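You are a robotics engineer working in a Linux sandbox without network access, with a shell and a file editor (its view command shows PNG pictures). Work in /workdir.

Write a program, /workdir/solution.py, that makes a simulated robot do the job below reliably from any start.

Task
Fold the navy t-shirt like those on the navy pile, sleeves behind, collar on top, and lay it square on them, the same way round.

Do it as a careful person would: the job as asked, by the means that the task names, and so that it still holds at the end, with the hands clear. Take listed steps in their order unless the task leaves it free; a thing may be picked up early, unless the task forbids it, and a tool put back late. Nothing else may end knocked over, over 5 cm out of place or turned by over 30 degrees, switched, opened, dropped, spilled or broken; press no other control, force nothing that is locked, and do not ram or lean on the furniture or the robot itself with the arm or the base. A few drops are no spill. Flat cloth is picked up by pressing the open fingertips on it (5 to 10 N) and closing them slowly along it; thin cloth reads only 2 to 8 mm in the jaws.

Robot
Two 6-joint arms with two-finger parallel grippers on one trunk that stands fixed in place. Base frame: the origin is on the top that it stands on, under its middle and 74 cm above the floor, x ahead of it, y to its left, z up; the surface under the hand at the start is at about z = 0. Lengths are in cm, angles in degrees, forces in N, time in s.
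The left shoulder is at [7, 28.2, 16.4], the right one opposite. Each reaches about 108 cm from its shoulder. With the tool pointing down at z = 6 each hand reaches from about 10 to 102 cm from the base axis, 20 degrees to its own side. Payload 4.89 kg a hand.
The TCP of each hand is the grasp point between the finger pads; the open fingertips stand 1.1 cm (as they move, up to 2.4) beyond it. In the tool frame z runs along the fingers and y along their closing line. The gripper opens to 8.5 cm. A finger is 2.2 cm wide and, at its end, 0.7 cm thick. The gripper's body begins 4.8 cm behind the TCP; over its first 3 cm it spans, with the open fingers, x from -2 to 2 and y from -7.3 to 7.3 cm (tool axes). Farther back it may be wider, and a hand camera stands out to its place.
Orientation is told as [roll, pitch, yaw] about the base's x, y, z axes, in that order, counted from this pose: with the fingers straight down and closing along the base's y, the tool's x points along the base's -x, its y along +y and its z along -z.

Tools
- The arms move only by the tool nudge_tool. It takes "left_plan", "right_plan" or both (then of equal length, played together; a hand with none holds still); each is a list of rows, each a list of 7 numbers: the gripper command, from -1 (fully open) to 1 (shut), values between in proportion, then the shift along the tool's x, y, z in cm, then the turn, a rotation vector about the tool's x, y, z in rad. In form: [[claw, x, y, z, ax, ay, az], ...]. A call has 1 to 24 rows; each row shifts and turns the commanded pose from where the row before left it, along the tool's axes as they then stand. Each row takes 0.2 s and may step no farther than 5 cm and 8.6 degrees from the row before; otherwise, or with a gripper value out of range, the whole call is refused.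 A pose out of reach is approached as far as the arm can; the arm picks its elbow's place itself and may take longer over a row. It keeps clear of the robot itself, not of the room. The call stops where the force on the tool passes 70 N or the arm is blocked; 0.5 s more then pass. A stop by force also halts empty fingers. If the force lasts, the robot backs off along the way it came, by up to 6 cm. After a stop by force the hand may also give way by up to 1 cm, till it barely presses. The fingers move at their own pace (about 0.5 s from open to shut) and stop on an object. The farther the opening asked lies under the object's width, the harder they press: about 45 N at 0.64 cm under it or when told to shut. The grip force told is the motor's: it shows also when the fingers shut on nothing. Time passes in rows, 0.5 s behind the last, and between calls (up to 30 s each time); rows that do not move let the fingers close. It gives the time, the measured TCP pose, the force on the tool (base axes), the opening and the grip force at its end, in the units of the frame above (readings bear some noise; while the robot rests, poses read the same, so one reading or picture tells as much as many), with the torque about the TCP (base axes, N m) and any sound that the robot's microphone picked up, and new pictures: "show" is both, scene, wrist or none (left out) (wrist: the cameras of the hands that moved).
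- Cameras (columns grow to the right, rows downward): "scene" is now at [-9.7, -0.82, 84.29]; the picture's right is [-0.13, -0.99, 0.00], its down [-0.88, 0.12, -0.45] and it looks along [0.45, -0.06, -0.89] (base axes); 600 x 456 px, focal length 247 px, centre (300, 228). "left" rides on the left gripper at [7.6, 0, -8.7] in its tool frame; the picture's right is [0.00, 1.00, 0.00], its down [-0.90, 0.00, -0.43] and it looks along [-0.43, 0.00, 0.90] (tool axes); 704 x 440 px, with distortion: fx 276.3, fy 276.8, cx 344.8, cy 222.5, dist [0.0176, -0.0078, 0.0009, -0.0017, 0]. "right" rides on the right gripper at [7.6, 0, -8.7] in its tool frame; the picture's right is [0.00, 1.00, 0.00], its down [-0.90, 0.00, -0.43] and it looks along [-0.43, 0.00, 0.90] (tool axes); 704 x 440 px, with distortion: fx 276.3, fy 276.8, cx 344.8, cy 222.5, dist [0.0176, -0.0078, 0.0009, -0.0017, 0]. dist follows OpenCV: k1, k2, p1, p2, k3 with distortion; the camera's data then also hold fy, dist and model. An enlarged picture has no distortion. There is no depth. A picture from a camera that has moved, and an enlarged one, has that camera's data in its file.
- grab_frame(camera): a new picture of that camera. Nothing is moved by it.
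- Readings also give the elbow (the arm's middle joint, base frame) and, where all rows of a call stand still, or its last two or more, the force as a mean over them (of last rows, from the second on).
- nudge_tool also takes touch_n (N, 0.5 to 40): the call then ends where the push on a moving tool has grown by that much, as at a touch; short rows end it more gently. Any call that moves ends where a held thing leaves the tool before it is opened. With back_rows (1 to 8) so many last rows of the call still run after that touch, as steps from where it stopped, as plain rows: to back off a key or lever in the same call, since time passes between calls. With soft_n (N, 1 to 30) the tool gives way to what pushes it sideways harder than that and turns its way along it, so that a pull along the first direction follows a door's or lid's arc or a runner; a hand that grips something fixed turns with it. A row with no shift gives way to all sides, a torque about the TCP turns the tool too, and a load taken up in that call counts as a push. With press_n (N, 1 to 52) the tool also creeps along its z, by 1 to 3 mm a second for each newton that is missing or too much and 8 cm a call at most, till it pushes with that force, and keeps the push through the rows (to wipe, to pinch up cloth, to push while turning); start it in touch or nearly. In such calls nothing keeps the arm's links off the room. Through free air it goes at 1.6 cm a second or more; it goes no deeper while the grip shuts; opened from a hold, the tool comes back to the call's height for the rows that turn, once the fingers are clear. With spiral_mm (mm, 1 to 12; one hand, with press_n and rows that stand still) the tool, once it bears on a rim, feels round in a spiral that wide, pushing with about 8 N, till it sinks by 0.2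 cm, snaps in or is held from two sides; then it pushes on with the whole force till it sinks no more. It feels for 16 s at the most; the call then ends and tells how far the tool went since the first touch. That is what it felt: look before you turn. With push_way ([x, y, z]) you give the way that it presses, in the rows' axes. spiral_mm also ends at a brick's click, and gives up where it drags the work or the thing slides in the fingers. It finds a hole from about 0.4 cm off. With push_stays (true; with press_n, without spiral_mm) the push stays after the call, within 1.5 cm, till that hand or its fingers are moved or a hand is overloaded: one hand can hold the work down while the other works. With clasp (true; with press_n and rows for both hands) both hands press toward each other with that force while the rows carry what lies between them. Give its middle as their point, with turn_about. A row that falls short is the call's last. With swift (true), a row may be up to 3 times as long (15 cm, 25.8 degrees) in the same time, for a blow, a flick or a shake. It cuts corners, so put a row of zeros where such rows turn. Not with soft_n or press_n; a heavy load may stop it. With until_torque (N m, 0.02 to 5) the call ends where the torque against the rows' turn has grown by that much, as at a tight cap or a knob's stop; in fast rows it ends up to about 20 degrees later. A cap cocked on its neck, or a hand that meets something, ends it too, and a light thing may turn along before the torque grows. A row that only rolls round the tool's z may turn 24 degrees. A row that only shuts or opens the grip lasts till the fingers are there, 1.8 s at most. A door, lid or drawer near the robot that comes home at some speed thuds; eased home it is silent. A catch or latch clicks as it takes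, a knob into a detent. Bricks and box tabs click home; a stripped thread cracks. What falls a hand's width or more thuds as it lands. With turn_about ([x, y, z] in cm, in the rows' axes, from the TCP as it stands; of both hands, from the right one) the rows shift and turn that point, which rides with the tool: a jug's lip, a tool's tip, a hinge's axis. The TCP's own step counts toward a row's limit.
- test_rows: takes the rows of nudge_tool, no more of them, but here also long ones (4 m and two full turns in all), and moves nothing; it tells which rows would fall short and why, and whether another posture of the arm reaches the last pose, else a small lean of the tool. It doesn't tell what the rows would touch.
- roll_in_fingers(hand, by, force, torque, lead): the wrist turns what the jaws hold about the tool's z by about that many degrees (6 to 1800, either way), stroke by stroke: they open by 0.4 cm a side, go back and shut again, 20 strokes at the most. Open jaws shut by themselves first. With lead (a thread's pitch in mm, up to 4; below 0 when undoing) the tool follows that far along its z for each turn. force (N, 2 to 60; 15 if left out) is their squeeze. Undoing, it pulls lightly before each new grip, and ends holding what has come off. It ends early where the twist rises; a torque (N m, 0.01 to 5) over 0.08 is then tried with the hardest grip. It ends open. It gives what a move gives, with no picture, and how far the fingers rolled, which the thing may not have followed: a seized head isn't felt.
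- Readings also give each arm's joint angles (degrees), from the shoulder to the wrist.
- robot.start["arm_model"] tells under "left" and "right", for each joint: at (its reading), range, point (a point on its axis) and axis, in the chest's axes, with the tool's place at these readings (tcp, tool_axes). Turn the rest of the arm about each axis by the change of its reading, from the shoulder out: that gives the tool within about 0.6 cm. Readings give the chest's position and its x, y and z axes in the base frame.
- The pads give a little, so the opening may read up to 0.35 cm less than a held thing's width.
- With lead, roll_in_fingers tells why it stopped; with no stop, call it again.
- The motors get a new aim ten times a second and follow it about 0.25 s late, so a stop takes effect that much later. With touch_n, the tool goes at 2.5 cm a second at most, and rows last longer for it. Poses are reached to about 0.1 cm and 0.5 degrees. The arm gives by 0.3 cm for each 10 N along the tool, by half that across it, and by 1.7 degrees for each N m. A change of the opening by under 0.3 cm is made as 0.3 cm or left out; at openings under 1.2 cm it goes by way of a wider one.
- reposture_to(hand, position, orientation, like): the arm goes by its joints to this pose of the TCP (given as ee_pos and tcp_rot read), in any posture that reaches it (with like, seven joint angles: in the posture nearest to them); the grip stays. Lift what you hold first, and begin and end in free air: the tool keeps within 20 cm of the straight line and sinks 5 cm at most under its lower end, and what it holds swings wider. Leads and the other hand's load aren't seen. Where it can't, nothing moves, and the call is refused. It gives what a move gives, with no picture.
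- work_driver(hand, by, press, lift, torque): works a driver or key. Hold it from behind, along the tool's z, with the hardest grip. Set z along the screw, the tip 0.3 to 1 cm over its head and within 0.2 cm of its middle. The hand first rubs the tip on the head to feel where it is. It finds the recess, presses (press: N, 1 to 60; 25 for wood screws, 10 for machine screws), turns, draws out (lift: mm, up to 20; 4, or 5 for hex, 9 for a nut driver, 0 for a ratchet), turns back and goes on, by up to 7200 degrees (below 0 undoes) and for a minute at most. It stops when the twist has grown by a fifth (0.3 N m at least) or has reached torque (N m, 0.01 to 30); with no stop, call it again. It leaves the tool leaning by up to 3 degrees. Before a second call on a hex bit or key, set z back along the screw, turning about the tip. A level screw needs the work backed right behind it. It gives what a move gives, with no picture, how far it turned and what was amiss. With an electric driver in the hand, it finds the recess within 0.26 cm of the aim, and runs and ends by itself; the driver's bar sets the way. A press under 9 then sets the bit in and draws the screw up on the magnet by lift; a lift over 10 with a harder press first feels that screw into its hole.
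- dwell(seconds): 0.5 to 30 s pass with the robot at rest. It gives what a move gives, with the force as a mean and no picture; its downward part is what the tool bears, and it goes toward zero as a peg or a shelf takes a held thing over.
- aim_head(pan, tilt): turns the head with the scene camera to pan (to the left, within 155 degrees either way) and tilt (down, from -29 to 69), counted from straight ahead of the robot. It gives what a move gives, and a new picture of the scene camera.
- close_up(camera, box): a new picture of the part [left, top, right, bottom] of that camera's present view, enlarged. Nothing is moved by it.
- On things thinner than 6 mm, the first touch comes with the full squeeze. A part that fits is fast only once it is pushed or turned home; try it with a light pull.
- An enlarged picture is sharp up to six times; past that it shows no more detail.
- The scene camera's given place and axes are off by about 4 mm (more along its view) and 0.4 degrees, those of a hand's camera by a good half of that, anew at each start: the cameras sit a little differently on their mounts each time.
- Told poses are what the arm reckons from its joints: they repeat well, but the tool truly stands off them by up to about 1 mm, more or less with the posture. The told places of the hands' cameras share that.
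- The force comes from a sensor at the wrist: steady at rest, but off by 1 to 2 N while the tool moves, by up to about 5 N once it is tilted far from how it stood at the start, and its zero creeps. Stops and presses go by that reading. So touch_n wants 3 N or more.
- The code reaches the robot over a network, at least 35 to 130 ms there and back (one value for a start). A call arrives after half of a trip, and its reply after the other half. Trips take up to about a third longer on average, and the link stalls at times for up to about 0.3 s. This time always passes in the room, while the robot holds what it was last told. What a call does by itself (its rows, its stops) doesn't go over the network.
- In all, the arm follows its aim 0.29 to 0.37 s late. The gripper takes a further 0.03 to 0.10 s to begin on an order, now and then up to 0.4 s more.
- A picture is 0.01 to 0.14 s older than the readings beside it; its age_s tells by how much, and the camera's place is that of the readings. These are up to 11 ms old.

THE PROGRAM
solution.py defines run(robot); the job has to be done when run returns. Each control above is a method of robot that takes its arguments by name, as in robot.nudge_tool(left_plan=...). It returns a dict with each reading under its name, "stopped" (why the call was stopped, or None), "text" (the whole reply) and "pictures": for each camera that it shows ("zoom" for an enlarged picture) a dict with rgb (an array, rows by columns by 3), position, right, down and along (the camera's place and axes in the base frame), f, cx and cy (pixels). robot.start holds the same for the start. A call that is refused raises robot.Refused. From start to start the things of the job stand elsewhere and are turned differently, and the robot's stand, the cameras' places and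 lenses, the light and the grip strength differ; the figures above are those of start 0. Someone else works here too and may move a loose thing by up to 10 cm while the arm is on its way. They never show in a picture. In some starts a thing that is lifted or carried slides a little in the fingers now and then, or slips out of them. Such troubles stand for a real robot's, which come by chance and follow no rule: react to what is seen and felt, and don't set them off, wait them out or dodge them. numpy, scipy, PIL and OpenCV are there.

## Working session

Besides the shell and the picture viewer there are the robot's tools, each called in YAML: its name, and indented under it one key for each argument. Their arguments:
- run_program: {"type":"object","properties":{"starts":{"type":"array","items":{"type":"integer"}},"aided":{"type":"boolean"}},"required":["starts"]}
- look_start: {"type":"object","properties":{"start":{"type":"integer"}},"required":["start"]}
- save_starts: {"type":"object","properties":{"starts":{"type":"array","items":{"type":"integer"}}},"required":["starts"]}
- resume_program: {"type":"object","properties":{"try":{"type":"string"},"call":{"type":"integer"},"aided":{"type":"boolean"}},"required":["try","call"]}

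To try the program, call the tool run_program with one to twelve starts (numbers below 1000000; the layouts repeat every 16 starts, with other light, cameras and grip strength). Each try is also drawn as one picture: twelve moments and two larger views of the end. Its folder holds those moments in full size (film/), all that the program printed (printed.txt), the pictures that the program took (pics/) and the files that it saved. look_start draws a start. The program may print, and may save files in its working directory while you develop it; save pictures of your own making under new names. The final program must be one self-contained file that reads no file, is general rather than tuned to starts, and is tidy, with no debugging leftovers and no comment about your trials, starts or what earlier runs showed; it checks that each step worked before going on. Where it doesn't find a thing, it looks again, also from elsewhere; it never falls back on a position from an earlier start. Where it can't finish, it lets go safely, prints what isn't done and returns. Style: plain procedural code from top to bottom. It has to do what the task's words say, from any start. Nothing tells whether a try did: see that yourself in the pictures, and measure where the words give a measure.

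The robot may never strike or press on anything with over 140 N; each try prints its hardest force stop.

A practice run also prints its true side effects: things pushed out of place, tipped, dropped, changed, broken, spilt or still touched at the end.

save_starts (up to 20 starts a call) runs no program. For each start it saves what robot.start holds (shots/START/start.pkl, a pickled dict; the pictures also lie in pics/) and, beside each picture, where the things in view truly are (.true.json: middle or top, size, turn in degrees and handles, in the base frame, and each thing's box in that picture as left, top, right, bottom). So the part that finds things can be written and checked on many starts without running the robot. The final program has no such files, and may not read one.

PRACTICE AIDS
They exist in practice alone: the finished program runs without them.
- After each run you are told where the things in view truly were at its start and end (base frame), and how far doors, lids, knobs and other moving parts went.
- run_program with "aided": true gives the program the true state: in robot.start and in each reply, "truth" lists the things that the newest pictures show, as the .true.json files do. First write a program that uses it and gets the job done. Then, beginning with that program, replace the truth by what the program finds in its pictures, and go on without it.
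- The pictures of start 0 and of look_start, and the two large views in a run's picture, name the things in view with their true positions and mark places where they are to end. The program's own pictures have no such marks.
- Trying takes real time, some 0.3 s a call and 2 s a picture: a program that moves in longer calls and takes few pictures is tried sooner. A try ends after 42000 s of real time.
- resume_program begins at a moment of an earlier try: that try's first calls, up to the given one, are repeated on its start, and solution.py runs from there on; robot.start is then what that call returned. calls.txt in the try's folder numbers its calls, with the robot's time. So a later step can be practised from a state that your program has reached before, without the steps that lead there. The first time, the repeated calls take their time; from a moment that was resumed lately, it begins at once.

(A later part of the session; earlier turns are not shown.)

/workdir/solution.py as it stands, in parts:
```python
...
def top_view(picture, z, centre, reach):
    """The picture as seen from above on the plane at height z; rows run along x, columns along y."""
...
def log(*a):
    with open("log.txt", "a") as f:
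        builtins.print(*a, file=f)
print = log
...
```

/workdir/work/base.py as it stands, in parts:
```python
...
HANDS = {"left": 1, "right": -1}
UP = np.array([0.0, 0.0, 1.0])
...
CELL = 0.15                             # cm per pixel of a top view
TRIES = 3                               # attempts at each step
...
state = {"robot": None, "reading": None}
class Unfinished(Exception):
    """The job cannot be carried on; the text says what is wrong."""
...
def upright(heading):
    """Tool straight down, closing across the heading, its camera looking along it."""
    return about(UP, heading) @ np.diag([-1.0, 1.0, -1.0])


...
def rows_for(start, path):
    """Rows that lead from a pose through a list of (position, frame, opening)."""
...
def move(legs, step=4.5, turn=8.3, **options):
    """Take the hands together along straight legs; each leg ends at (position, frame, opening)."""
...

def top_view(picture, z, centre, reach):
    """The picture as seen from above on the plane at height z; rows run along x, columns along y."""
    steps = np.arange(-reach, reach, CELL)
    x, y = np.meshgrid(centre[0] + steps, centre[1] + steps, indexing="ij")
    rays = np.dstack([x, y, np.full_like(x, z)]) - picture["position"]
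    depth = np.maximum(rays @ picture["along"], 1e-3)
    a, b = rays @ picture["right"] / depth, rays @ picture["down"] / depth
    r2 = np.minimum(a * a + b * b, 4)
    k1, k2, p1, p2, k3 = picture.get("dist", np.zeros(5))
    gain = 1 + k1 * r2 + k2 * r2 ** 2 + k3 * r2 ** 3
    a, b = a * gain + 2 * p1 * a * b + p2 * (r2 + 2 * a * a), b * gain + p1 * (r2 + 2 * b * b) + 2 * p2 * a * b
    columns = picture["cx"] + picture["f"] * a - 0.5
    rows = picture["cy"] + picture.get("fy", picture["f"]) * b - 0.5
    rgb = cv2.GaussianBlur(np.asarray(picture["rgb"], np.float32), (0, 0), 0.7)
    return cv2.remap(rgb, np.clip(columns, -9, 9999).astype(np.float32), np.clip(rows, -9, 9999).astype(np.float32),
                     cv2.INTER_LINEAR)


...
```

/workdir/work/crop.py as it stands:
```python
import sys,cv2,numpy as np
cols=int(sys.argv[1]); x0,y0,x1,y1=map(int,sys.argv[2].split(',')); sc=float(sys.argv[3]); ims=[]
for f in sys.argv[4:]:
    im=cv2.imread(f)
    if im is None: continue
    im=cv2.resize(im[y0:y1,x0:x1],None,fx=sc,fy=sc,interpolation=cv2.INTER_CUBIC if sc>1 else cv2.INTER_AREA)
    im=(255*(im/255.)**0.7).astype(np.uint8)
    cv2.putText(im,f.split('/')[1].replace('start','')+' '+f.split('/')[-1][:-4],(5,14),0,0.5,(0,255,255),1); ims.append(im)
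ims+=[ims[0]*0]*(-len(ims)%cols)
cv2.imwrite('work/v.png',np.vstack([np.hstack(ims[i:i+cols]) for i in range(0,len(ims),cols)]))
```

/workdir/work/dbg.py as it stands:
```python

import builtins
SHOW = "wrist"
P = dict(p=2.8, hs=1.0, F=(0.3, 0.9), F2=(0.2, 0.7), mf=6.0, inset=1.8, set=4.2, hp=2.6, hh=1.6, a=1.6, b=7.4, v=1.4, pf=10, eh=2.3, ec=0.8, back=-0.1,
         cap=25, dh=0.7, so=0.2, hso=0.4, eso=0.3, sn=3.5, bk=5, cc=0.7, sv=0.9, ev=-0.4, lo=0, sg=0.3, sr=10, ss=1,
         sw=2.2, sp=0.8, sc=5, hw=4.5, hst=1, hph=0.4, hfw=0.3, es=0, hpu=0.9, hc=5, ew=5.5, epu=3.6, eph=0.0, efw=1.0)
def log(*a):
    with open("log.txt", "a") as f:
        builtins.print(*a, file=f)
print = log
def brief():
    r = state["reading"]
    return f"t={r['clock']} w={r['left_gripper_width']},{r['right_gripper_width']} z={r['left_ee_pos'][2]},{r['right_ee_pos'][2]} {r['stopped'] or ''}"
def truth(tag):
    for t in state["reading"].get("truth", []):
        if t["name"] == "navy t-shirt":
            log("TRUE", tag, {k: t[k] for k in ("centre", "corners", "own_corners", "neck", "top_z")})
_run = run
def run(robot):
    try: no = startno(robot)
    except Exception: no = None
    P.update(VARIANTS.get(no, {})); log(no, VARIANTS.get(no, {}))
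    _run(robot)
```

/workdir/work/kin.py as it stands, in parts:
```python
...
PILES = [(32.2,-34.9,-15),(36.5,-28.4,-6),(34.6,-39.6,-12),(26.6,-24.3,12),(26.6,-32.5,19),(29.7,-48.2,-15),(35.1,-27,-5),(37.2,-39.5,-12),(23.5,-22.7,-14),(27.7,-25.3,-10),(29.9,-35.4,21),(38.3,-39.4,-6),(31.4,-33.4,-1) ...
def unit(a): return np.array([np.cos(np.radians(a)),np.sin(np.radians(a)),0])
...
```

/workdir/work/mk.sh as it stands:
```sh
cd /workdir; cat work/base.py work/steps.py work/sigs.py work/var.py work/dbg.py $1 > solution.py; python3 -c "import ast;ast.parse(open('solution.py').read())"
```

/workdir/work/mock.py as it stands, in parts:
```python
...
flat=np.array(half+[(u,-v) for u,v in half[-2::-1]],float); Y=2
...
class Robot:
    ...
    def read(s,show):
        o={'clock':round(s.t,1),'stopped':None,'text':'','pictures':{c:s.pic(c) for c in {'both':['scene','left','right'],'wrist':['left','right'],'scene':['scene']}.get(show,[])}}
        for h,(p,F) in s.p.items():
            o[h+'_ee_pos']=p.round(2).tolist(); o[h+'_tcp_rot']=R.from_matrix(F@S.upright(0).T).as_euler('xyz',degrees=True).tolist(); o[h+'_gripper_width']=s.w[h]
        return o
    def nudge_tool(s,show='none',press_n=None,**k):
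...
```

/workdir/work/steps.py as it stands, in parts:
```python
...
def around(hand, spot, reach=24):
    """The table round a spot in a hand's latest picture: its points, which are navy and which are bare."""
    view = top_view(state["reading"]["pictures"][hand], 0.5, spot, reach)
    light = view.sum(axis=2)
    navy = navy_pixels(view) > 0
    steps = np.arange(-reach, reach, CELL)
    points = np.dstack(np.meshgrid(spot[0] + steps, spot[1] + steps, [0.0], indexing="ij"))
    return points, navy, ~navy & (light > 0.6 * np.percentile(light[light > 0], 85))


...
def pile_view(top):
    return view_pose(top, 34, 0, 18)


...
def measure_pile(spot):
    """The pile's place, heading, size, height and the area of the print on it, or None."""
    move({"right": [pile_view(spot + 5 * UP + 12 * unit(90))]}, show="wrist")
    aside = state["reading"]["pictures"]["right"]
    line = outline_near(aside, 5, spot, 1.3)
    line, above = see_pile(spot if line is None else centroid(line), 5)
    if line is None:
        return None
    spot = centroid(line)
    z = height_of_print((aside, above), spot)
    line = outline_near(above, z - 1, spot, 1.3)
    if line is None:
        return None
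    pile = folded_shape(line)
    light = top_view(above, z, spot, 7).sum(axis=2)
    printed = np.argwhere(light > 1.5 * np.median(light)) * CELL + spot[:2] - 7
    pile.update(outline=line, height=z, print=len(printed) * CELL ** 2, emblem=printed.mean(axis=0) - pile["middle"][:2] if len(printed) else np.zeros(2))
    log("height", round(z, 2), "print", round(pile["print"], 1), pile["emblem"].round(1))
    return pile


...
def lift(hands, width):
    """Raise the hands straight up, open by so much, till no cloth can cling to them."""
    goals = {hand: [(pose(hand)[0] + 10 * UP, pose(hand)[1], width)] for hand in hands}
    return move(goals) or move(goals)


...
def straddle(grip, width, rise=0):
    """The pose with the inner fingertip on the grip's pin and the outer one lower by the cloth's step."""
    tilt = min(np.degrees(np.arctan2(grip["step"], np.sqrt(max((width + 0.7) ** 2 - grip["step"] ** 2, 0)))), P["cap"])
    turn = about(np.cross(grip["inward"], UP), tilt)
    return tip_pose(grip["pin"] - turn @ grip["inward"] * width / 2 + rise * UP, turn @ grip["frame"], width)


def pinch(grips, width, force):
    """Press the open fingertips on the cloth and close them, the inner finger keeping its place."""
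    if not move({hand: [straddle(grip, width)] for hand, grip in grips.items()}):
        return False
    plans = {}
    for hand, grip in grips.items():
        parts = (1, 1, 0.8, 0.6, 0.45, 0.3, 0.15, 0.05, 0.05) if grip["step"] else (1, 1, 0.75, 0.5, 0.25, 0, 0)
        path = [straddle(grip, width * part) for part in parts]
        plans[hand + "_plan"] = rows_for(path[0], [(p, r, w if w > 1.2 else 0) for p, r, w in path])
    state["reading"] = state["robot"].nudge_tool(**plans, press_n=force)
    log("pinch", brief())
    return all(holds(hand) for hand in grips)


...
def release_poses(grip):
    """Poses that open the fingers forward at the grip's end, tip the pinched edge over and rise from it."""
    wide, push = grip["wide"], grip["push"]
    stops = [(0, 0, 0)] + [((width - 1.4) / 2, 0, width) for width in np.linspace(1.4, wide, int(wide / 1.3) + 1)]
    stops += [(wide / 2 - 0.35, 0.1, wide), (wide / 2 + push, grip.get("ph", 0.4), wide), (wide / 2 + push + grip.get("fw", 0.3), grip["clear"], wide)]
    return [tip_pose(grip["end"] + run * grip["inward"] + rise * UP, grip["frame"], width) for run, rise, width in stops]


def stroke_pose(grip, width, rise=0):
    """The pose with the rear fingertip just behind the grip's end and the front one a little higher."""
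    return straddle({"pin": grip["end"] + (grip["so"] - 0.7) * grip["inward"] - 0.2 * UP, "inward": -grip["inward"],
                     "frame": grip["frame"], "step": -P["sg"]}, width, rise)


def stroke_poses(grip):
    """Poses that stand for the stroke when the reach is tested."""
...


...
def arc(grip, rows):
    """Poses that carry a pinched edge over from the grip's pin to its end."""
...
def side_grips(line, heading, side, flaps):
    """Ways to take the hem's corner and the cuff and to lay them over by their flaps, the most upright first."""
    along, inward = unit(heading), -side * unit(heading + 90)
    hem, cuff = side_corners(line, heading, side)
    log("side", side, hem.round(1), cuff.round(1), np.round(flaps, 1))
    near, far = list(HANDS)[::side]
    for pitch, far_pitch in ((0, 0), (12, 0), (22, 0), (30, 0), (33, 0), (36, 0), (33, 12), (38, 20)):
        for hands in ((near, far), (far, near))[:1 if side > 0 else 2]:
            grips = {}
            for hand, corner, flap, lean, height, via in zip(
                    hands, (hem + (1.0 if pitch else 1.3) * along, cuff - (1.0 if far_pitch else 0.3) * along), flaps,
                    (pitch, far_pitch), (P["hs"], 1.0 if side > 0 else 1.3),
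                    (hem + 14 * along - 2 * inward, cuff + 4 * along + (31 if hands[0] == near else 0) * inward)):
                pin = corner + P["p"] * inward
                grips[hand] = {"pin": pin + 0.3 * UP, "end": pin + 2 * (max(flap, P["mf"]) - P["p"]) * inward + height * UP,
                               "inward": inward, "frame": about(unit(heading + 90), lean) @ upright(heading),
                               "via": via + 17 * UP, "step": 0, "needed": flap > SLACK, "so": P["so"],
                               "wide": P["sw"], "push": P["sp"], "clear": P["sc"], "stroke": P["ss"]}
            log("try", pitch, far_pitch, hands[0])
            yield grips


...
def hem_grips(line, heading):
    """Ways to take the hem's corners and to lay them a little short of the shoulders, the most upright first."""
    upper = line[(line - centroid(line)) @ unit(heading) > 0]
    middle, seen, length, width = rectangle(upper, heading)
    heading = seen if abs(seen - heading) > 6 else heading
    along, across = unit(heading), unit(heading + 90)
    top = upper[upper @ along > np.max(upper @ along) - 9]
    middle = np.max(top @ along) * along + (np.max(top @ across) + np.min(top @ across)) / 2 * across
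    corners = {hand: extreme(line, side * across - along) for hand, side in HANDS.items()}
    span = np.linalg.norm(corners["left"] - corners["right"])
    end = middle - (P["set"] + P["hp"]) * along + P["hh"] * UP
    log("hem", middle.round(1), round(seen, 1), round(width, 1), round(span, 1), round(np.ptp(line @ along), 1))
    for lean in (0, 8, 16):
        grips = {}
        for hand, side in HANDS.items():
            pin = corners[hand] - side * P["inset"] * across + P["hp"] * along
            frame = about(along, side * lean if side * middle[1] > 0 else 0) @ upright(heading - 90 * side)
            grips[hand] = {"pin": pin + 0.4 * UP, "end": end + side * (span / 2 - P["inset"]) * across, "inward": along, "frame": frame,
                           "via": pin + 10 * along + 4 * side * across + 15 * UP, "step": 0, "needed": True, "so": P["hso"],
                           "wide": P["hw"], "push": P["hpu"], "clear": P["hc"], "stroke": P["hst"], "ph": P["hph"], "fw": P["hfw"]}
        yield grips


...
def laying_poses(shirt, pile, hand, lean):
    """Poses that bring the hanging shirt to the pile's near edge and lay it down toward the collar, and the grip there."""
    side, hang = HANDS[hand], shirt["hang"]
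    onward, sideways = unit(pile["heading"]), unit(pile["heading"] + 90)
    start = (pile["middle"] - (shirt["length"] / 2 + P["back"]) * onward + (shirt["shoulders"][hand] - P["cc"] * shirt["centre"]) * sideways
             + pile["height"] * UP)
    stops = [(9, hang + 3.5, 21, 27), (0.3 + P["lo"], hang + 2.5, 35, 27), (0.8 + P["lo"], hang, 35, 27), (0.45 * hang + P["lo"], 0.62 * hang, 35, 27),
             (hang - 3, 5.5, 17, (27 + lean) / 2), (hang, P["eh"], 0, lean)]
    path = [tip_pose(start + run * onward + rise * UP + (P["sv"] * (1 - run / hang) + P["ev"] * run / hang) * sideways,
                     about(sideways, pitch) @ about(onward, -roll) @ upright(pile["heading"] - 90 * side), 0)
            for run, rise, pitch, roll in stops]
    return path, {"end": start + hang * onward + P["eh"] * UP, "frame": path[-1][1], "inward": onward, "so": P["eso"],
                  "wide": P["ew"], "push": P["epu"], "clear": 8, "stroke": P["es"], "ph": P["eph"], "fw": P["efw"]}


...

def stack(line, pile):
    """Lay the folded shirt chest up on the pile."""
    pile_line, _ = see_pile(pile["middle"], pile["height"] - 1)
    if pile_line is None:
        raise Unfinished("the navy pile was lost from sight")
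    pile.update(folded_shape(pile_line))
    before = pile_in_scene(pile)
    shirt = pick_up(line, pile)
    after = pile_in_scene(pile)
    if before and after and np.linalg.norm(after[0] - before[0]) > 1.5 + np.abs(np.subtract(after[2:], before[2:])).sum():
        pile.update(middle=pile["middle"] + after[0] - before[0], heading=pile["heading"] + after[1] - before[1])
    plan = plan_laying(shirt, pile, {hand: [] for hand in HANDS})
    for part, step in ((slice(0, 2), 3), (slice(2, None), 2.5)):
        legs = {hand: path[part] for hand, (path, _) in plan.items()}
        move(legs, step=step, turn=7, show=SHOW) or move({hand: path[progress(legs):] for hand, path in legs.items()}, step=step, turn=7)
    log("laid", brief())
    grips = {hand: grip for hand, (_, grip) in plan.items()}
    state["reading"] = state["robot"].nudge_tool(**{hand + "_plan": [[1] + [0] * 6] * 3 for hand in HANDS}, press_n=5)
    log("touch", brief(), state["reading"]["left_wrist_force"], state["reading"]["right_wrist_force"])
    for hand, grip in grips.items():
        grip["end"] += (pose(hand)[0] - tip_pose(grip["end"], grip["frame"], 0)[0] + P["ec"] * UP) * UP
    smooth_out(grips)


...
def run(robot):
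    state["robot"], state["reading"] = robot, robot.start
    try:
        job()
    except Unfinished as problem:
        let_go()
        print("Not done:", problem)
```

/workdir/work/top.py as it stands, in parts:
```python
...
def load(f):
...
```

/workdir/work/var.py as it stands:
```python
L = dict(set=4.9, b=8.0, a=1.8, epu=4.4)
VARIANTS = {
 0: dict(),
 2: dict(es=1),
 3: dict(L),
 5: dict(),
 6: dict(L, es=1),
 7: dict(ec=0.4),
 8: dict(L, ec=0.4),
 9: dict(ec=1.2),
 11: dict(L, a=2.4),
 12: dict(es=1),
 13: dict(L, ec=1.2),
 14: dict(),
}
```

View /workdir/work/v.png

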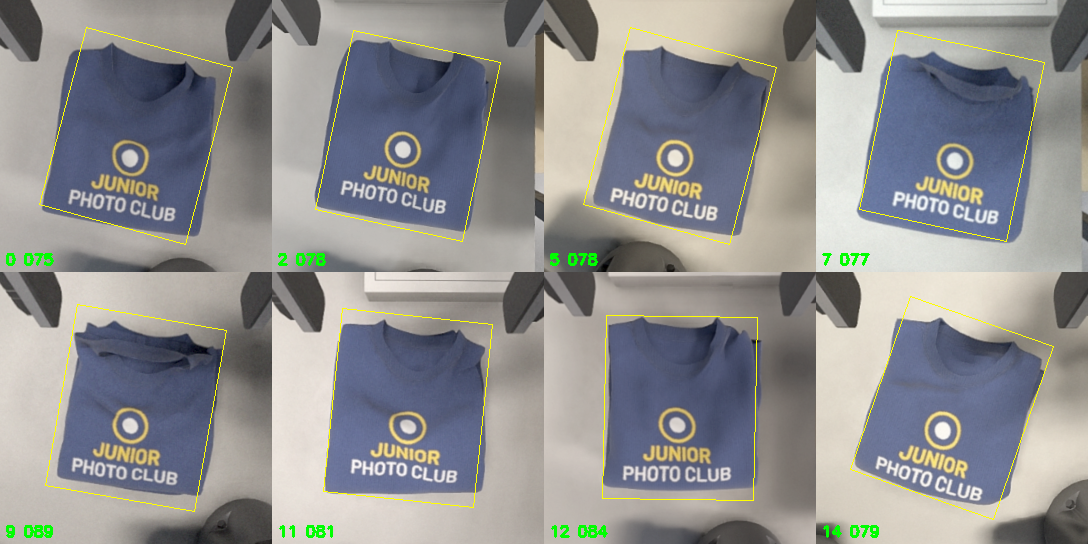

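View /workdir/work/v1.png

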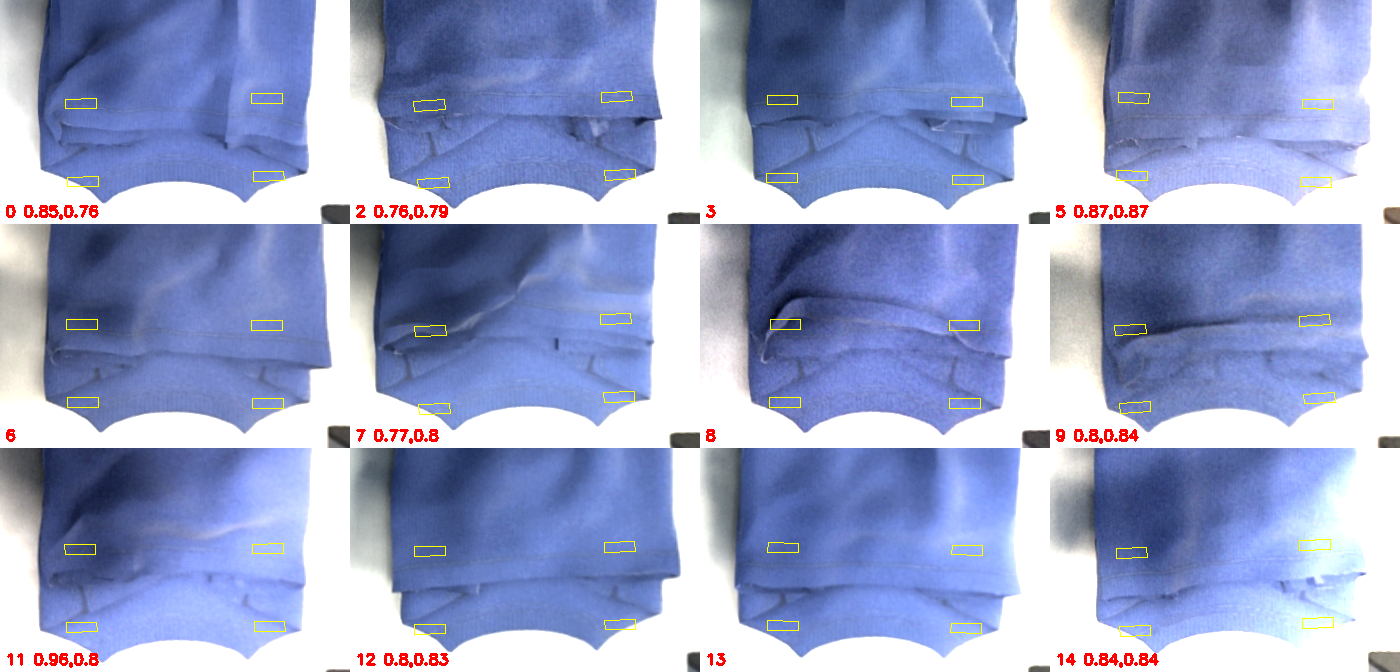

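```bash
cd /workdir && fs=""; for r in 023_start7 023_start9 022_start11 023_start5; do L=$(ls runs/$r/pics/*_left.png | tail -1); fs="$fs $L ${L%_left.png}_right.png $(ls runs/$r/pics/*_right.png | tail -2 | head -1)"; done; python3 work/crop.py 3 100,20,604,360 1.0 $fs; sed -n '/^def stroke_pose/,/^def arc/p' work/steps_019.py; cat work/pe.py work/top.py
```

```text
def stroke_poses(grip):
    """Poses that stand for the stroke at the grip's end when the reach is tested."""
    return [tip_pose(grip["end"] + run * grip["inward"] - 0.7 * UP, grip["frame"], width) for run, width in ((0, 1.4), (2.6, 5.8))]


def smooth_out(grips):
    """Let go of an edge and unroll it: one fingertip holds the cloth down while the other strokes forward."""
    move({hand: release_poses(grip)[:6] for hand, grip in grips.items()}, show=SHOW)
    if move({hand: release_poses(grip)[6:] for hand, grip in grips.items()}):
        plans = {}
        for hand, grip in grips.items():
            shift = (pose(hand)[1].T @ grip["inward"] * 0.55).tolist()
            plans[hand + "_plan"] = ([[claw(1.4)] + [0] * 6] * 2 + [[claw(w)] + shift + [0] * 3 for w in (2.5, 3.6, 4.7, 5.8)]
                                     + [[claw(5.8)] + [0] * 6])
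        state["reading"] = state["robot"].nudge_tool(**plans, press_n=P["sn"])
        log("spread", brief())
    lift(grips, 5.8)


def arc(grip, rows):
"pe.py run cam idx cols starts: rectified about each layout's pile"
import sys,glob; sys.path.insert(0,'work')
from top import *
from kin import PILES,unit
run,cam,idx,cols=sys.argv[1:5]; cols=int(cols); ims=[]
for n in sys.argv[5:]:
    f=sorted(glob.glob(f'runs/{run}_start{n}/pics/*_{cam}.png'))[int(idx)]
    cx,cy,a=PILES[int(n)%16]; s=8; R=17
    im=top(load(f),cx-R,cx+R,cy-R,cy+R,7.5,s,False)
    P=[np.array([cx,cy,0])+u*11.45*unit(a)+v*9.45*unit(a+90) for u,v in ((1,1),(1,-1),(-1,-1),(-1,1))]
    cv2.polylines(im,[np.array([[(cy+R-p[1])*s,(cx+R-p[0])*s] for p in P],np.int32)],True,(0,255,255),1)
    cv2.putText(im,f'{n} '+f.split('/')[-1][:3],(5,im.shape[0]-8),0,.5,(0,255,0),2); ims.append(im)
ims+=[ims[0]*0]*(-len(ims)%cols)
cv2.imwrite('work/v.png',np.vstack([np.hstack(ims[i:i+cols]) for i in range(0,len(ims),cols)]))
import sys,json,cv2,numpy as np
def load(f):
    c=json.load(open(f[:-4]+'.json')); c['rgb']=cv2.imread(f)[:,:,::-1]; return c
def project(c,P):
    d=P-np.array(c['position']); z=d@np.array(c['along']); x=d@np.array(c['right'])/z; y=d@np.array(c['down'])/z
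    if 'dist' in c:
        k1,k2,p1,p2,k3=c['dist']; r=x*x+y*y; g=1+k1*r+k2*r*r+k3*r**3
        x,y=x*g+2*p1*x*y+p2*(r+2*x*x),y*g+p1*(r+2*y*y)+2*p2*x*y
        x=np.where(r>3,1e4,x)
    return np.where(z>0,c['cx']+c['f']*x,-1e4),c['cy']+c.get('fy',c['f'])*y
def top(c,x0,x1,y0,y1,z=0.4,s=10,grid=True):
    X,Y=np.meshgrid(x1-np.arange(int((x1-x0)*s))/s,y1-np.arange(int((y1-y0)*s))/s,indexing='ij')
    u,v=project(c,np.dstack([X,Y,np.full_like(X,z)]))
    im=cv2.remap(np.ascontiguousarray(c['rgb'][:,:,::-1]),(u-.5).astype('f4'),(v-.5).astype('f4'),cv2.INTER_LINEAR)
    im=(255*(im/255.)**0.7).astype(np.uint8)
    if grid:
        for x in range(int(np.ceil(x0/5))*5,int(x1)+1,5):
            cv2.putText(im,str(x),(0,int((x1-x)*s)+4),0,.4,(0,0,255),1)
            for y in range(int(np.ceil(y0/5))*5,int(y1)+1,5):
                cv2.circle(im,(int((y1-y)*s),int((x1-x)*s)),1,(0,255,255),-1)
        for y in range(int(np.ceil(y0/5))*5,int(y1)+1,5): cv2.putText(im,str(y),(int((y1-y)*s)-8,12),0,.4,(0,0,255),1)
    return im
if __name__=='__main__':
    x0,x1,y0,y1,z,s=map(float,sys.argv[1].split(',')); cols=int(sys.argv[2])
    ims=[]
    for f in sys.argv[3:]:
        im=top(load(f),x0,x1,y0,y1,z,s); cv2.putText(im,f.split('/')[1][:3]+' '+f.split('/')[-1][:-4],(25,im.shape[0]-8),0,.5,(0,255,0),2); ims.append(im)
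    ims+=[ims[0]*0]*(-len(ims)%cols)
    cv2.imwrite('work/v.png',np.vstack([np.hstack(ims[i:i+cols]) for i in range(0,len(ims),cols)]))
```

View /workdir/work/v.png

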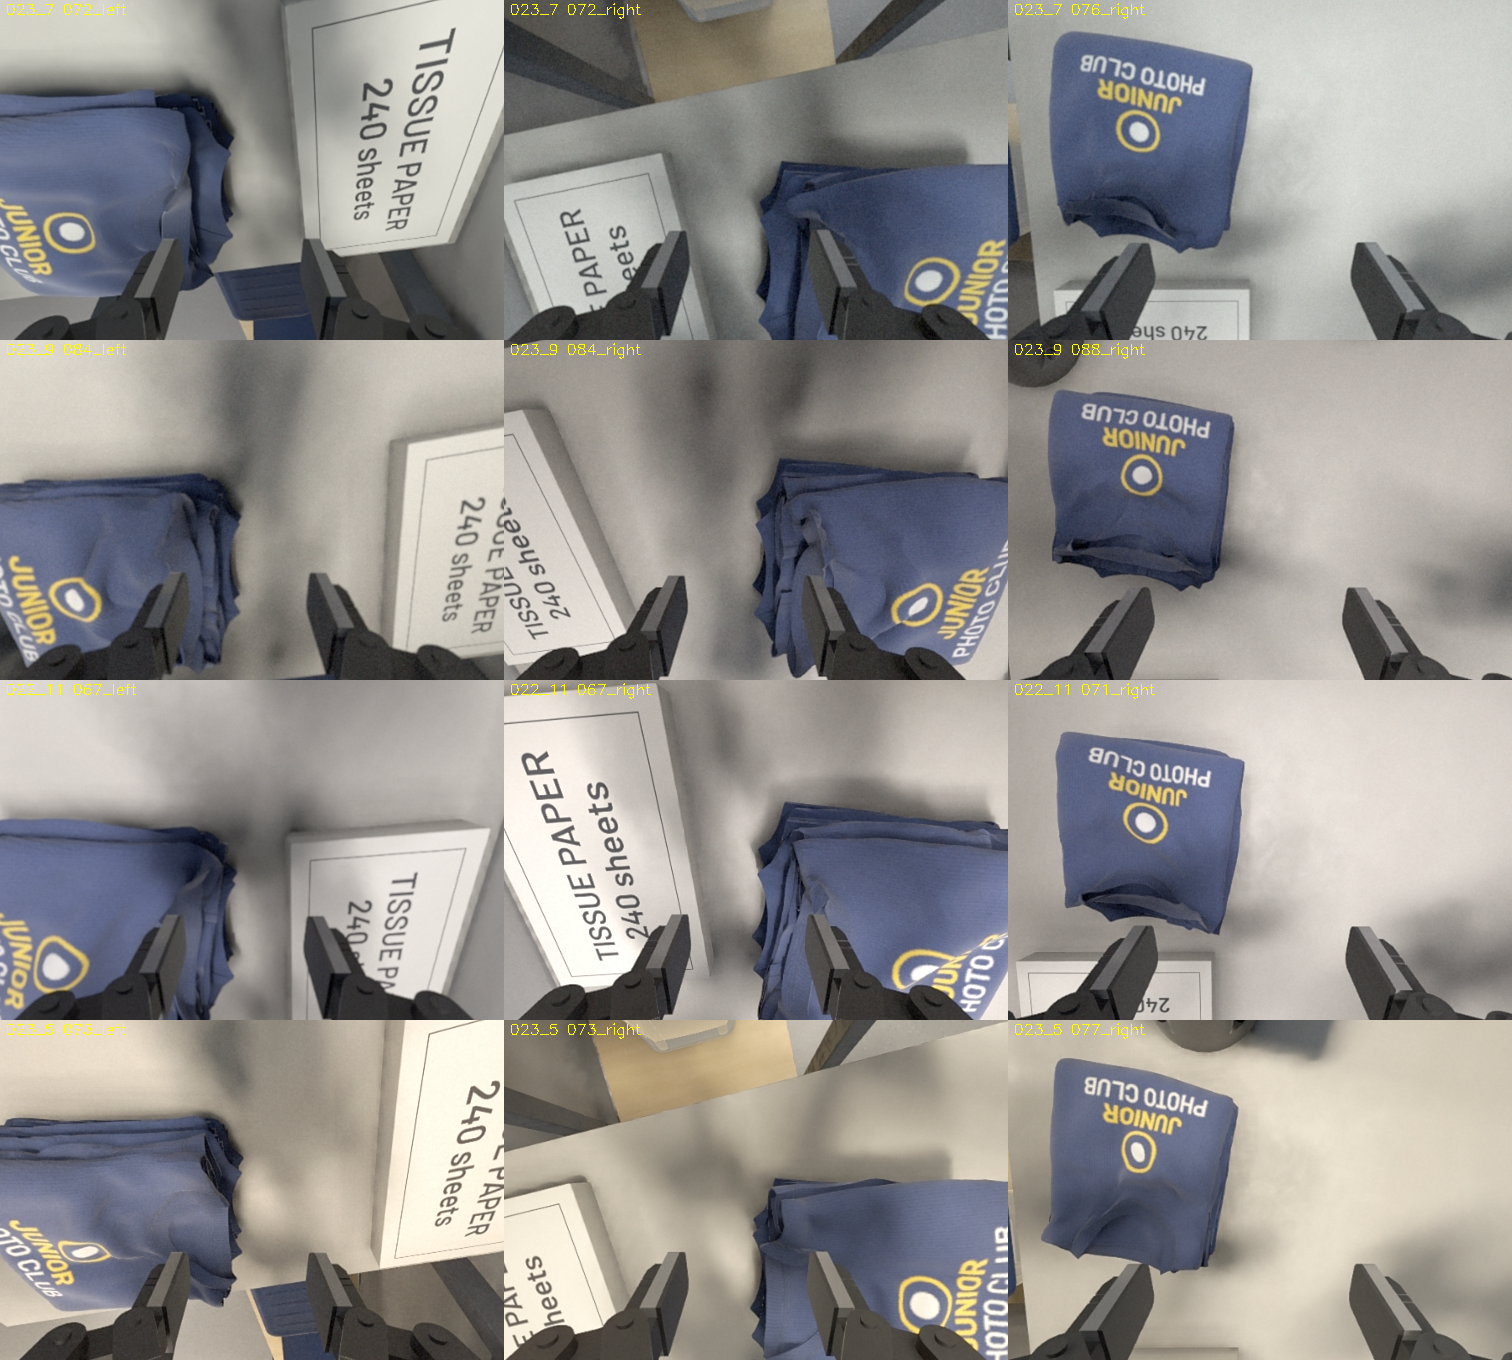

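```bash
cd /workdir && cat > work/t_col.py <<'E'
import sys,glob,re,json,importlib.util; sys.path.insert(0,'work')
import numpy as np,cv2
from top import load
from kin import PILES
spec=importlib.util.spec_from_file_location('s','/workdir/solution.py'); S=importlib.util.module_from_spec(spec); spec.loader.exec_module(S)
def pic(f):
    c=load(f)
    for k in ('position','right','down','along'): c[k]=np.array(c[k])
    return c
def feat(p,cx,cy,a,z,u1):
    light=S.top_view(p,z,np.array([cx,cy,0]),14).sum(axis=2)
    out=[]
    for side in (1,-1):
        u,v=np.meshgrid(np.arange(1.5,u1,.15),side*np.arange(4.8,7.4,.15),indexing='ij')
        P=u[...,None]*S.unit(a)[:2]+v[...,None]*S.unit(a+90)[:2]
        g=cv2.remap(light,((P[...,1]+14)/S.CELL).astype('f4'),((P[...,0]+14)/S.CELL).astype('f4'),cv2.INTER_LINEAR)
        out.append(np.median(np.abs(g[5:]-g[:-5]).max(axis=0))/np.median(g))
    return out
R=[]
for d in sorted(glob.glob('runs/019_*')+glob.glob('runs/02[0-9]_*')):
    try: lg=open(d+'/log.txt').read()
    except: continue
    m=re.findall(r'TRUE end (.*)',lg)
    if not m: continue
    t=eval(m[0]); n=int(d.split('start')[1]); cx,cy,a=PILES[n%16]
    mid=(np.array(t['neck'])-t['centre'])@S.unit(a)
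    fs=sorted(glob.glob(d+'/pics/*_right.png'))
    f=[feat(pic(fs[k]),cx,cy,a,8.6,7.8) for k in (-1,-2)]
    R.append((max(f[0]),d[5:],mid,t['top_z'],np.round(f,2).tolist()))
for r in sorted(R)[::-1][:26]: print(r[1].ljust(12),'mid %.1f top %.1f'%r[2:4],r[4])
print(len(R),[ (r[1],round(r[0],2)) for r in R if r[2]<9.3])
E
python3 work/t_col.py
```

```text
021_start5   mid 9.3 top 9.4 [[0.07999999821186066, 0.33000001311302185], [0.14000000059604645, 0.28999999165534973]]
019_start12  mid 10.0 top 10.0 [[0.3199999928474426, 0.07000000029802322], [0.4300000071525574, 0.07000000029802322]]
023_start7   mid 7.1 top 11.5 [[0.18000000715255737, 0.3199999928474426], [0.2199999988079071, 0.3199999928474426]]
021_start7   mid 7.2 top 10.6 [[0.25, 0.27000001072883606], [0.30000001192092896, 0.4399999976158142]]
023_start9   mid 6.4 top 11.8 [[0.27000001072883606, 0.23999999463558197], [0.44999998807907104, 0.7699999809265137]]
020_start4   mid 11.0 top 10.2 [[0.05000000074505806, 0.23999999463558197], [0.05000000074505806, 0.49000000953674316]]
023_start0   mid 11.0 top 9.9 [[0.09000000357627869, 0.23000000417232513], [0.10000000149011612, 0.20999999344348907]]
021_start10  mid 11.3 top 9.5 [[0.03999999910593033, 0.20999999344348907], [0.07000000029802322, 0.20999999344348907]]
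021_start4   mid 11.2 top 10.1 [[0.05000000074505806, 0.20000000298023224], [0.07999999821186066, 0.1899999976158142]]
019_start4   mid 11.1 top 9.7 [[0.03999999910593033, 0.1899999976158142], [0.07999999821186066, 0.07999999821186066]]
020_start10  mid 10.5 top 10.6 [[0.05999999865889549, 0.18000000715255737], [0.10999999940395355, 0.2199999988079071]]
022_start4   mid 10.7 top 10.0 [[0.05000000074505806, 0.18000000715255737], [0.05999999865889549, 0.10999999940395355]]
021_start15  mid 10.3 top 9.9 [[0.07000000029802322, 0.17000000178813934], [0.1599999964237213, 0.12999999523162842]]
022_start10  mid 10.9 top 10.0 [[0.05000000074505806, 0.1599999964237213], [0.07000000029802322, 0.23000000417232513]]
019_start0   mid 10.1 top 10.4 [[0.15000000596046448, 0.09000000357627869], [0.11999999731779099, 0.12999999523162842]]
022_start11  mid 6.8 top 10.9 [[0.15000000596046448, 0.11999999731779099], [0.18000000715255737, 0.5]]
022_start7   mid 10.3 top 10.2 [[0.14000000059604645, 0.10000000149011612], [0.3199999928474426, 0.15000000596046448]]
022_start2   mid 10.0 top 10.5 [[0.14000000059604645, 0.10999999940395355], [0.10000000149011612, 0.07999999821186066]]
020_start6   mid 10.2 top 10.9 [[0.12999999523162842, 0.07999999821186066], [0.23000000417232513, 0.05999999865889549]]
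021_start6   mid 10.9 top 9.8 [[0.07999999821186066, 0.12999999523162842], [0.11999999731779099, 0.10000000149011612]]
022_start1   mid 11.0 top 9.8 [[0.05999999865889549, 0.12999999523162842], [0.11999999731779099, 0.12999999523162842]]
023_start11  mid 10.9 top 10.7 [[0.05999999865889549, 0.12999999523162842], [0.10000000149011612, 0.1599999964237213]]
020_start1   mid 10.8 top 9.5 [[0.07999999821186066, 0.12999999523162842], [0.11999999731779099, 0.10000000149011612]]
021_start8   mid 10.6 top 10.6 [[0.10000000149011612, 0.12999999523162842], [0.10999999940395355, 0.11999999731779099]]
019_start8   mid 10.0 top 10.1 [[0.11999999731779099, 0.10999999940395355], [0.10000000149011612, 0.09000000357627869]]
023_start2   mid 11.1 top 9.8 [[0.05999999865889549, 0.11999999731779099], [0.09000000357627869, 0.09000000357627869]]
53 [('021_start5', np.float32(0.33)), ('021_start7', np.float32(0.27)), ('022_start11', np.float32(0.15)), ('023_start7', np.float32(0.32)), ('023_start9', np.float32(0.27))]
```

```bash
cd /workdir && cat > work/t_col2.py <<'E'
exec(open('work/t_col.py').read().split('def feat')[0])
def patch(p,cx,cy,a,z):
    light=S.top_view(p,z,np.array([cx,cy,0]),16).sum(axis=2)
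    u,v=np.meshgrid(np.arange(0,12,.15),np.arange(-10,10,.15),indexing='ij')
    P=u[...,None]*S.unit(a)[:2]+v[...,None]*S.unit(a+90)[:2]
    return cv2.remap(light,((P[...,1]+16)/S.CELL).astype('f4'),((P[...,0]+16)/S.CELL).astype('f4'),cv2.INTER_LINEAR)
R=[]
for d in sorted(glob.glob('runs/019_*')+glob.glob('runs/02[0-9]_*')):
    try: lg=open(d+'/log.txt').read()
    except: continue
    m=re.findall(r'TRUE end (.*)',lg)
    if not m: continue
    t=eval(m[0]); n=int(d.split('start')[1]); cx,cy,a=PILES[n%16]
    mid=(np.array(t['neck'])-t['centre'])@S.unit(a)
    fs=sorted(glob.glob(d+'/pics/*_right.png'))
    R.append((d[5:],mid,[patch(pic(fs[k]),cx,cy,a,8.6) for k in (-1,-2)]))
import pickle; pickle.dump(R,open('/tmp/col.pkl','wb'))
R.sort(key=lambda r:r[1]); ims=[]
for n,mid,ps in R[:24]:
    im=np.vstack([np.clip(p[::-1,::-1]/np.median(p[:40,30:100])*150,0,255).astype(np.uint8) for p in ps]); im=cv2.resize(im,None,fx=1.4,fy=1.4)
    cv2.putText(im,'%s %.1f'%(n.replace('start',''),mid),(3,im.shape[0]-4),0,.45,255,1); ims.append(im)
cv2.imwrite('work/v.png',np.vstack([np.hstack(ims[i:i+8]) for i in range(0,24,8)]))
E
python3 work/t_col2.py
```

```text
(no output)
```

View /workdir/work/v.png

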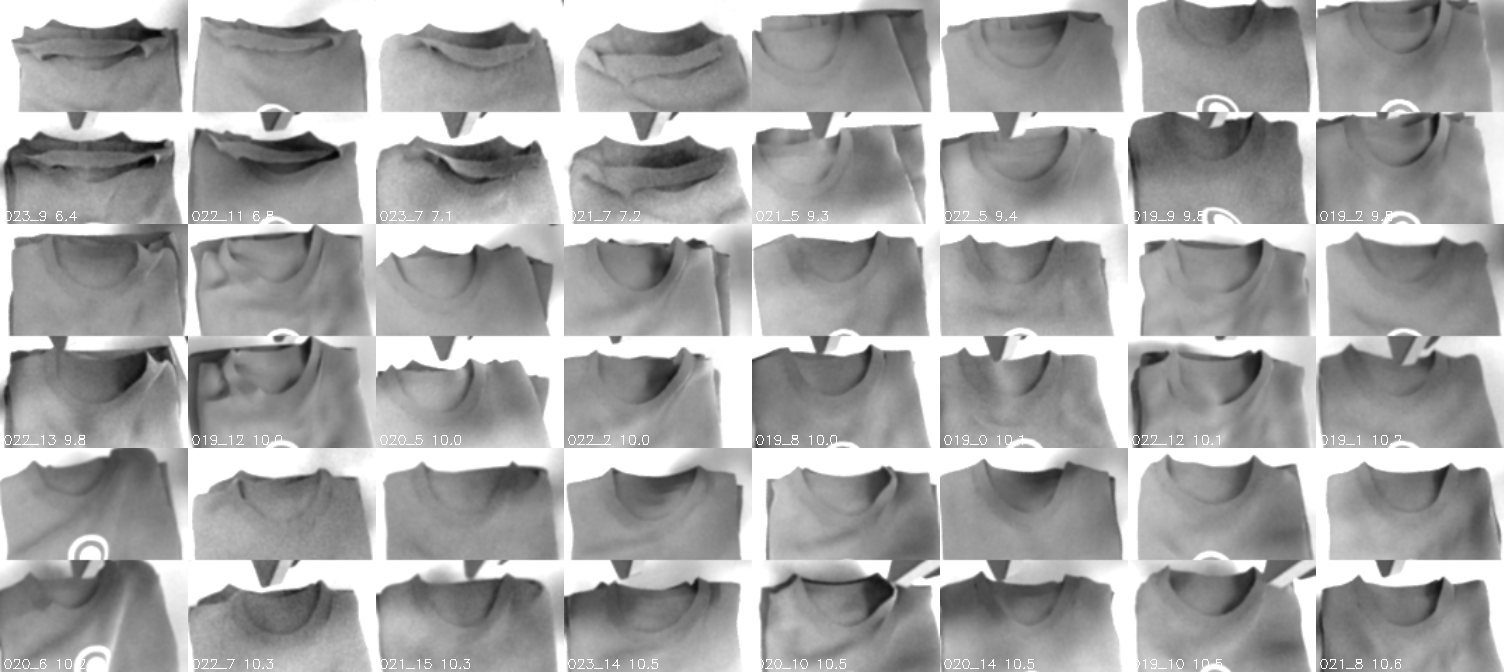

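```bash
cd /workdir && cat > /tmp/t3.py <<'E'
import pickle,numpy as np,cv2
R=pickle.load(open('/tmp/col.pkl','rb'))
for k in (15,21,27):
  for u1 in (56,60):
    out=[]
    for n,mid,ps in R:
        f=[]
        for p in ps:
            g=cv2.blur(p[18:u1,40:94],(5,1))
            th=g-cv2.morphologyEx(g,cv2.MORPH_OPEN,np.ones((k,1),np.uint8),borderType=cv2.BORDER_REPLICATE)
            f.append(np.median(th.max(axis=0))/np.median(g))
        out.append((mid<9,round(float(f[0]),2),round(float(f[1]),2),n))
    print(k,u1,'fold',[o[1:3] for o in out if o[0]],'flat max',sorted([o[1] for o in out if not o[0]])[-3:],sorted([o[2] for o in out if not o[0]])[-3:])
E
python3 /tmp/t3.py
```

```text
15 56 fold [(0.22, 0.46), (0.15, 0.46), (0.23, 0.61), (0.17, 0.31)] flat max [0.12, 0.12, 0.16] [0.21, 0.22, 0.31]
15 60 fold [(1.34, 1.95), (0.17, 0.5), (1.54, 2.37), (0.24, 0.42)] flat max [1.07, 1.14, 1.29] [0.34, 1.38, 1.67]
21 56 fold [(0.24, 0.65), (0.15, 0.48), (0.24, 0.69), (0.17, 0.32)] flat max [0.16, 0.17, 0.2] [0.34, 0.36, 0.42]
21 60 fold [(1.35, 1.99), (0.17, 0.5), (1.58, 2.44), (0.25, 0.48)] flat max [1.07, 1.24, 1.29] [0.45, 1.4, 1.67]
27 56 fold [(0.27, 0.7), (0.16, 0.56), (0.32, 0.9), (0.29, 0.41)] flat max [0.19, 0.19, 0.25] [0.44, 0.46, 0.61]
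27 60 fold [(1.35, 2.16), (0.17, 0.56), (1.58, 2.51), (0.31, 0.5)] flat max [1.07, 1.24, 1.31] [0.63, 1.43, 1.67]
```

```bash
cd /workdir && cp work/steps.py work/steps_023.py && cp work/base.py work/base_023.py && python3 - <<'E'
b=open('work/base.py').read()
old=b[b.index('def top_view'):b.index('    depth = np.maximum(rays')]
b=b.replace(old,'''def grid(centre, reach, z, heading=0):
    """The points of a square round a centre at height z; rows run along the heading, columns to its left."""
    steps = np.arange(-reach, reach, CELL)
    return np.r_[centre[:2], z] + steps[:, None, None] * unit(heading) + steps[None, :, None] * unit(heading + 90)


def top_view(picture, z, centre, reach, heading=0):
    """The picture as seen from above, on the grid round a centre."""
    rays = grid(centre, reach, z, heading) - picture["position"]
''')
open('work/base.py','w').write(b)
s=open('work/steps.py').read()
def rep(a,b):
    global s
    assert s.count(a)>=1,a
    s=s.replace(a,b)
rep('''    steps = np.arange(-reach, reach, CELL)
    points = np.dstack(np.meshgrid(spot[0] + steps, spot[1] + steps, [0.0], indexing="ij"))
    return points, navy,''','''    return grid(spot, reach, 0), navy,''')
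rep('(1, 1, 0.8, 0.6, 0.45, 0.3, 0.15, 0.05, 0.05)','(1, 1, 0.8, 0.6, 0.45, 0.3, 0.2, 0.12, 0.05, 0.05)')
old=s[s.index('def stroke_poses'):s.index('def arc(')]
rep(old,'''def stroke_poses(grip):
    """Poses that stand for the stroke when the reach is tested."""
    return [stroke_pose(grip, width, -0.5) for width in (1.4, grip["reach"])]


def stroke(grips):
    """Unroll an edge: one fingertip holds the cloth down while the other skims forward."""
    reach = max(grip["reach"] for grip in grips.values())
    if move({hand: [stroke_pose(grip, 1.4, rise) for rise in (3, 0)] for hand, grip in grips.items()}):
        widths = [1.4, 1.4, *np.arange(1.4, reach, 0.44), reach, reach]
        paths = {hand: [stroke_pose(grip, width) for width in widths] for hand, grip in grips.items()}
        state["reading"] = state["robot"].nudge_tool(**{hand + "_plan": rows_for(path[0], path[1:]) for hand, path in paths.items()},
                                                     press_n=P["sn"])
        log("spread", brief())
    lift(grips, reach)


def smooth_out(grips):
    """Let go of an edge and stroke it flat."""
    move({hand: release_poses(grip) for hand, grip in grips.items()}, show=SHOW)
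    if all(grip["stroke"] for grip in grips.values()):
        stroke(grips)
    else:
        lift(grips, max(grip["wide"] for grip in grips.values()))


''')
rep('"stroke": P["ss"]}','"stroke": P["ss"], "reach": 5.8}')
rep('"stroke": P["hst"],','"stroke": P["hst"], "reach": 5.8,')
rep('"stroke": P["es"],','"stroke": P["es"], "reach": P["er"],')
rep('pile.update(outline=line, height=z,','pile.update(pictures=(aside, above), outline=line, height=z,')
rep('''[[1] + [0] * 6] * 3 for hand in HANDS}, press_n=5)
    log("touch", brief(), state["reading"]["left_wrist_force"], state["reading"]["right_wrist_force"])''','''[[1] + [0] * 6] * 5 for hand in HANDS}, press_n=5)
    log("touch", brief())''')
rep('''    smooth_out(grips)


def check_pile(pile):
    """See that the pile has grown by the shirt, print up, and has kept its outline."""
    move({"left": [(pile["middle"] + [14, 34, 26], upright(-90), 8.5)],
          "right": [pile_view(pile["middle"] + 5 * UP + 12 * unit(90))]})
    now = measure_pile(pile["middle"])
    if now is None or now["height"] < pile["height"] + 0.5 or now["print"] < 0.3 * pile["print"]:
        raise Unfinished("the t-shirt does not lie chest up on the pile")
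''','''    smooth_out(grips)
    return grips


def collar_stands(pile, now):
    """Whether the collar is folded back: it then shows as a light band between two shadows."""
    neck, contrast = pile["middle"] + (pile["length"] / 2 - 5.5) * unit(pile["heading"]), 0
    for picture in now["pictures"]:
        light = cv2.blur(top_view(picture, now["height"], neck, 2.85, pile["heading"]).sum(axis=2), (5, 1))
        band = cv2.morphologyEx(light, cv2.MORPH_TOPHAT, np.ones((15, 1), np.uint8), borderType=cv2.BORDER_REPLICATE)
        contrast += np.median(band.max(axis=0)) / np.median(light)
    log("collar", round(float(contrast), 2))
    return contrast > P["ct"]


def check_pile(pile, grips):
    """See that the shirt lies square on the pile, print up; a collar that is folded back is stroked flat."""
    for attempt in range(TRIES):
        move({"left": [(pile["middle"] + [14, 34, 26], upright(-90), 8.5)],
              "right": [pile_view(pile["middle"] + 5 * UP + 12 * unit(90))]})
        now = measure_pile(pile["middle"])
        if now is None or now["height"] < pile["height"] + 0.5 or now["print"] < 0.3 * pile["print"]:
            raise Unfinished("the t-shirt does not lie chest up on the pile")
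        if not collar_stands(pile, now):
            break
        if attempt == TRIES - 1:
            raise Unfinished("the t-shirt's collar does not lie flat")
        truth("before")
        for hand in ("right", "left"):
            move({hand: [stroke_pose(grips[hand], 1.4, 12)]})
        stroke(grips)
''')
rep('''    stack(line, pile)
    try:
        check_pile(pile)''','''    grips = stack(line, pile)
    try:
        check_pile(pile, grips)''')
rep('except Unfinished as problem:','except (Unfinished, robot.Refused) as problem:')
open('work/steps.py','w').write(s)
d=open('work/dbg.py').read()
d=d.replace("set=4.2","set=3.9").replace("b=7.4","b=7.0").replace("ec=0.8","ec=0.25, ct=0.4, er=7.0").replace("epu=3.6","epu=3.0").replace("eso=0.3","eso=-0.6").replace("lo=0,","lo=-1.5,")
open('work/dbg.py','w').write(d)
open('work/var.py','w').write('''BAD = dict(set=4.4, b=7.8, ec=1.3, epu=0.5, eph=0.4, efw=0.3)
SHORT = dict(epu=1.2, eph=0.4, efw=0.3)
VARIANTS = {
 0: dict(BAD),
 1: dict(BAD, lo=-2.5),
 2: dict(lo=-2.5),
 3: dict(BAD, es=1),
 4: dict(es=1),
 5: dict(SHORT, es=1, lo=-2.5),
 6: dict(BAD),
 8: dict(),
 10: dict(SHORT, es=1),
 13: dict(es=1, lo=-2.5),
 14: dict(),
 15: dict(SHORT),
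}
''')
E
sh work/mk.sh && python3 work/mock.py 300 | tail -4
cat > /tmp/t4.py <<'E'
import os; os.chdir('/workdir')
exec(open('work/t_col.py').read().split('def feat')[0])
os.chdir('/tmp')
# every opening that the pick-up may use must give legal rows
for w in np.arange(4,8.51,.1):
    g={"pin":np.zeros(3),"inward":S.unit(0),"frame":S.upright(-90),"step":0.7}
    path=[S.straddle(g,w*p) for p in (1, 1, 0.8, 0.6, 0.45, 0.3, 0.2, 0.12, 0.05, 0.05)]
    assert max(np.degrees(np.linalg.norm(r[4:])) for r in S.rows_for(path[0],path))<8.5,w
out=[]; S.log=lambda *a: out.append(a[1])
R=[]
for d in sorted(glob.glob('/workdir/runs/019_*')+glob.glob('/workdir/runs/02[0-9]_*')):
    try: lg=open(d+'/log.txt').read()
    except: continue
    m=re.findall(r'TRUE end (.*)',lg)
    if not m: continue
    t=eval(m[0]); n=int(d.split('start')[1]); a=PILES[n%16][2]
    sh=re.findall(r'shape \[ *(\S+) +(\S+) +\S+ *\] (\S+) (\S+)',lg)[0]; z=float(re.findall(r'height (\S+)',lg)[-1])
    pile=dict(middle=np.array([float(sh[0]),float(sh[1]),0]),heading=float(sh[2]),length=float(sh[3]))
    fs=sorted(glob.glob(d+'/pics/*_right.png'))
    S.collar_stands(pile,dict(height=z,pictures=[pic(f) for f in fs[-2:]]))
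    R.append((out[-1],d.split('/')[-1],round((np.array(t['neck'])-t['centre'])@S.unit(a),1)))
print(*sorted(R)[::-1][:12],sep='\n')
E
python3 /tmp/t4.py
```

```text
shape [ 32.1 -35.9   0. ] 0.0 22.8 19.2 [10.54 11.4 ] 0.944
height 5.0 print 8.5 [-3.1 -0.1]
Not done: the t-shirt does not lie chest up on the pile

(1.75, '020_start8', np.float64(10.7))
(0.91, '021_start7', np.float64(7.2))
(0.89, '023_start7', np.float64(7.1))
(0.65, '022_start11', np.float64(6.8))
(0.49, '023_start9', np.float64(6.4))
(0.44, '023_start11', np.float64(10.9))
(0.38, '022_start7', np.float64(10.3))
(0.36, '020_start6', np.float64(10.2))
(0.33, '020_start7', np.float64(11.0))
(0.3, '023_start2', np.float64(11.1))
(0.3, '022_start2', np.float64(10.0))
(0.28, '020_start11', np.float64(10.7))
```

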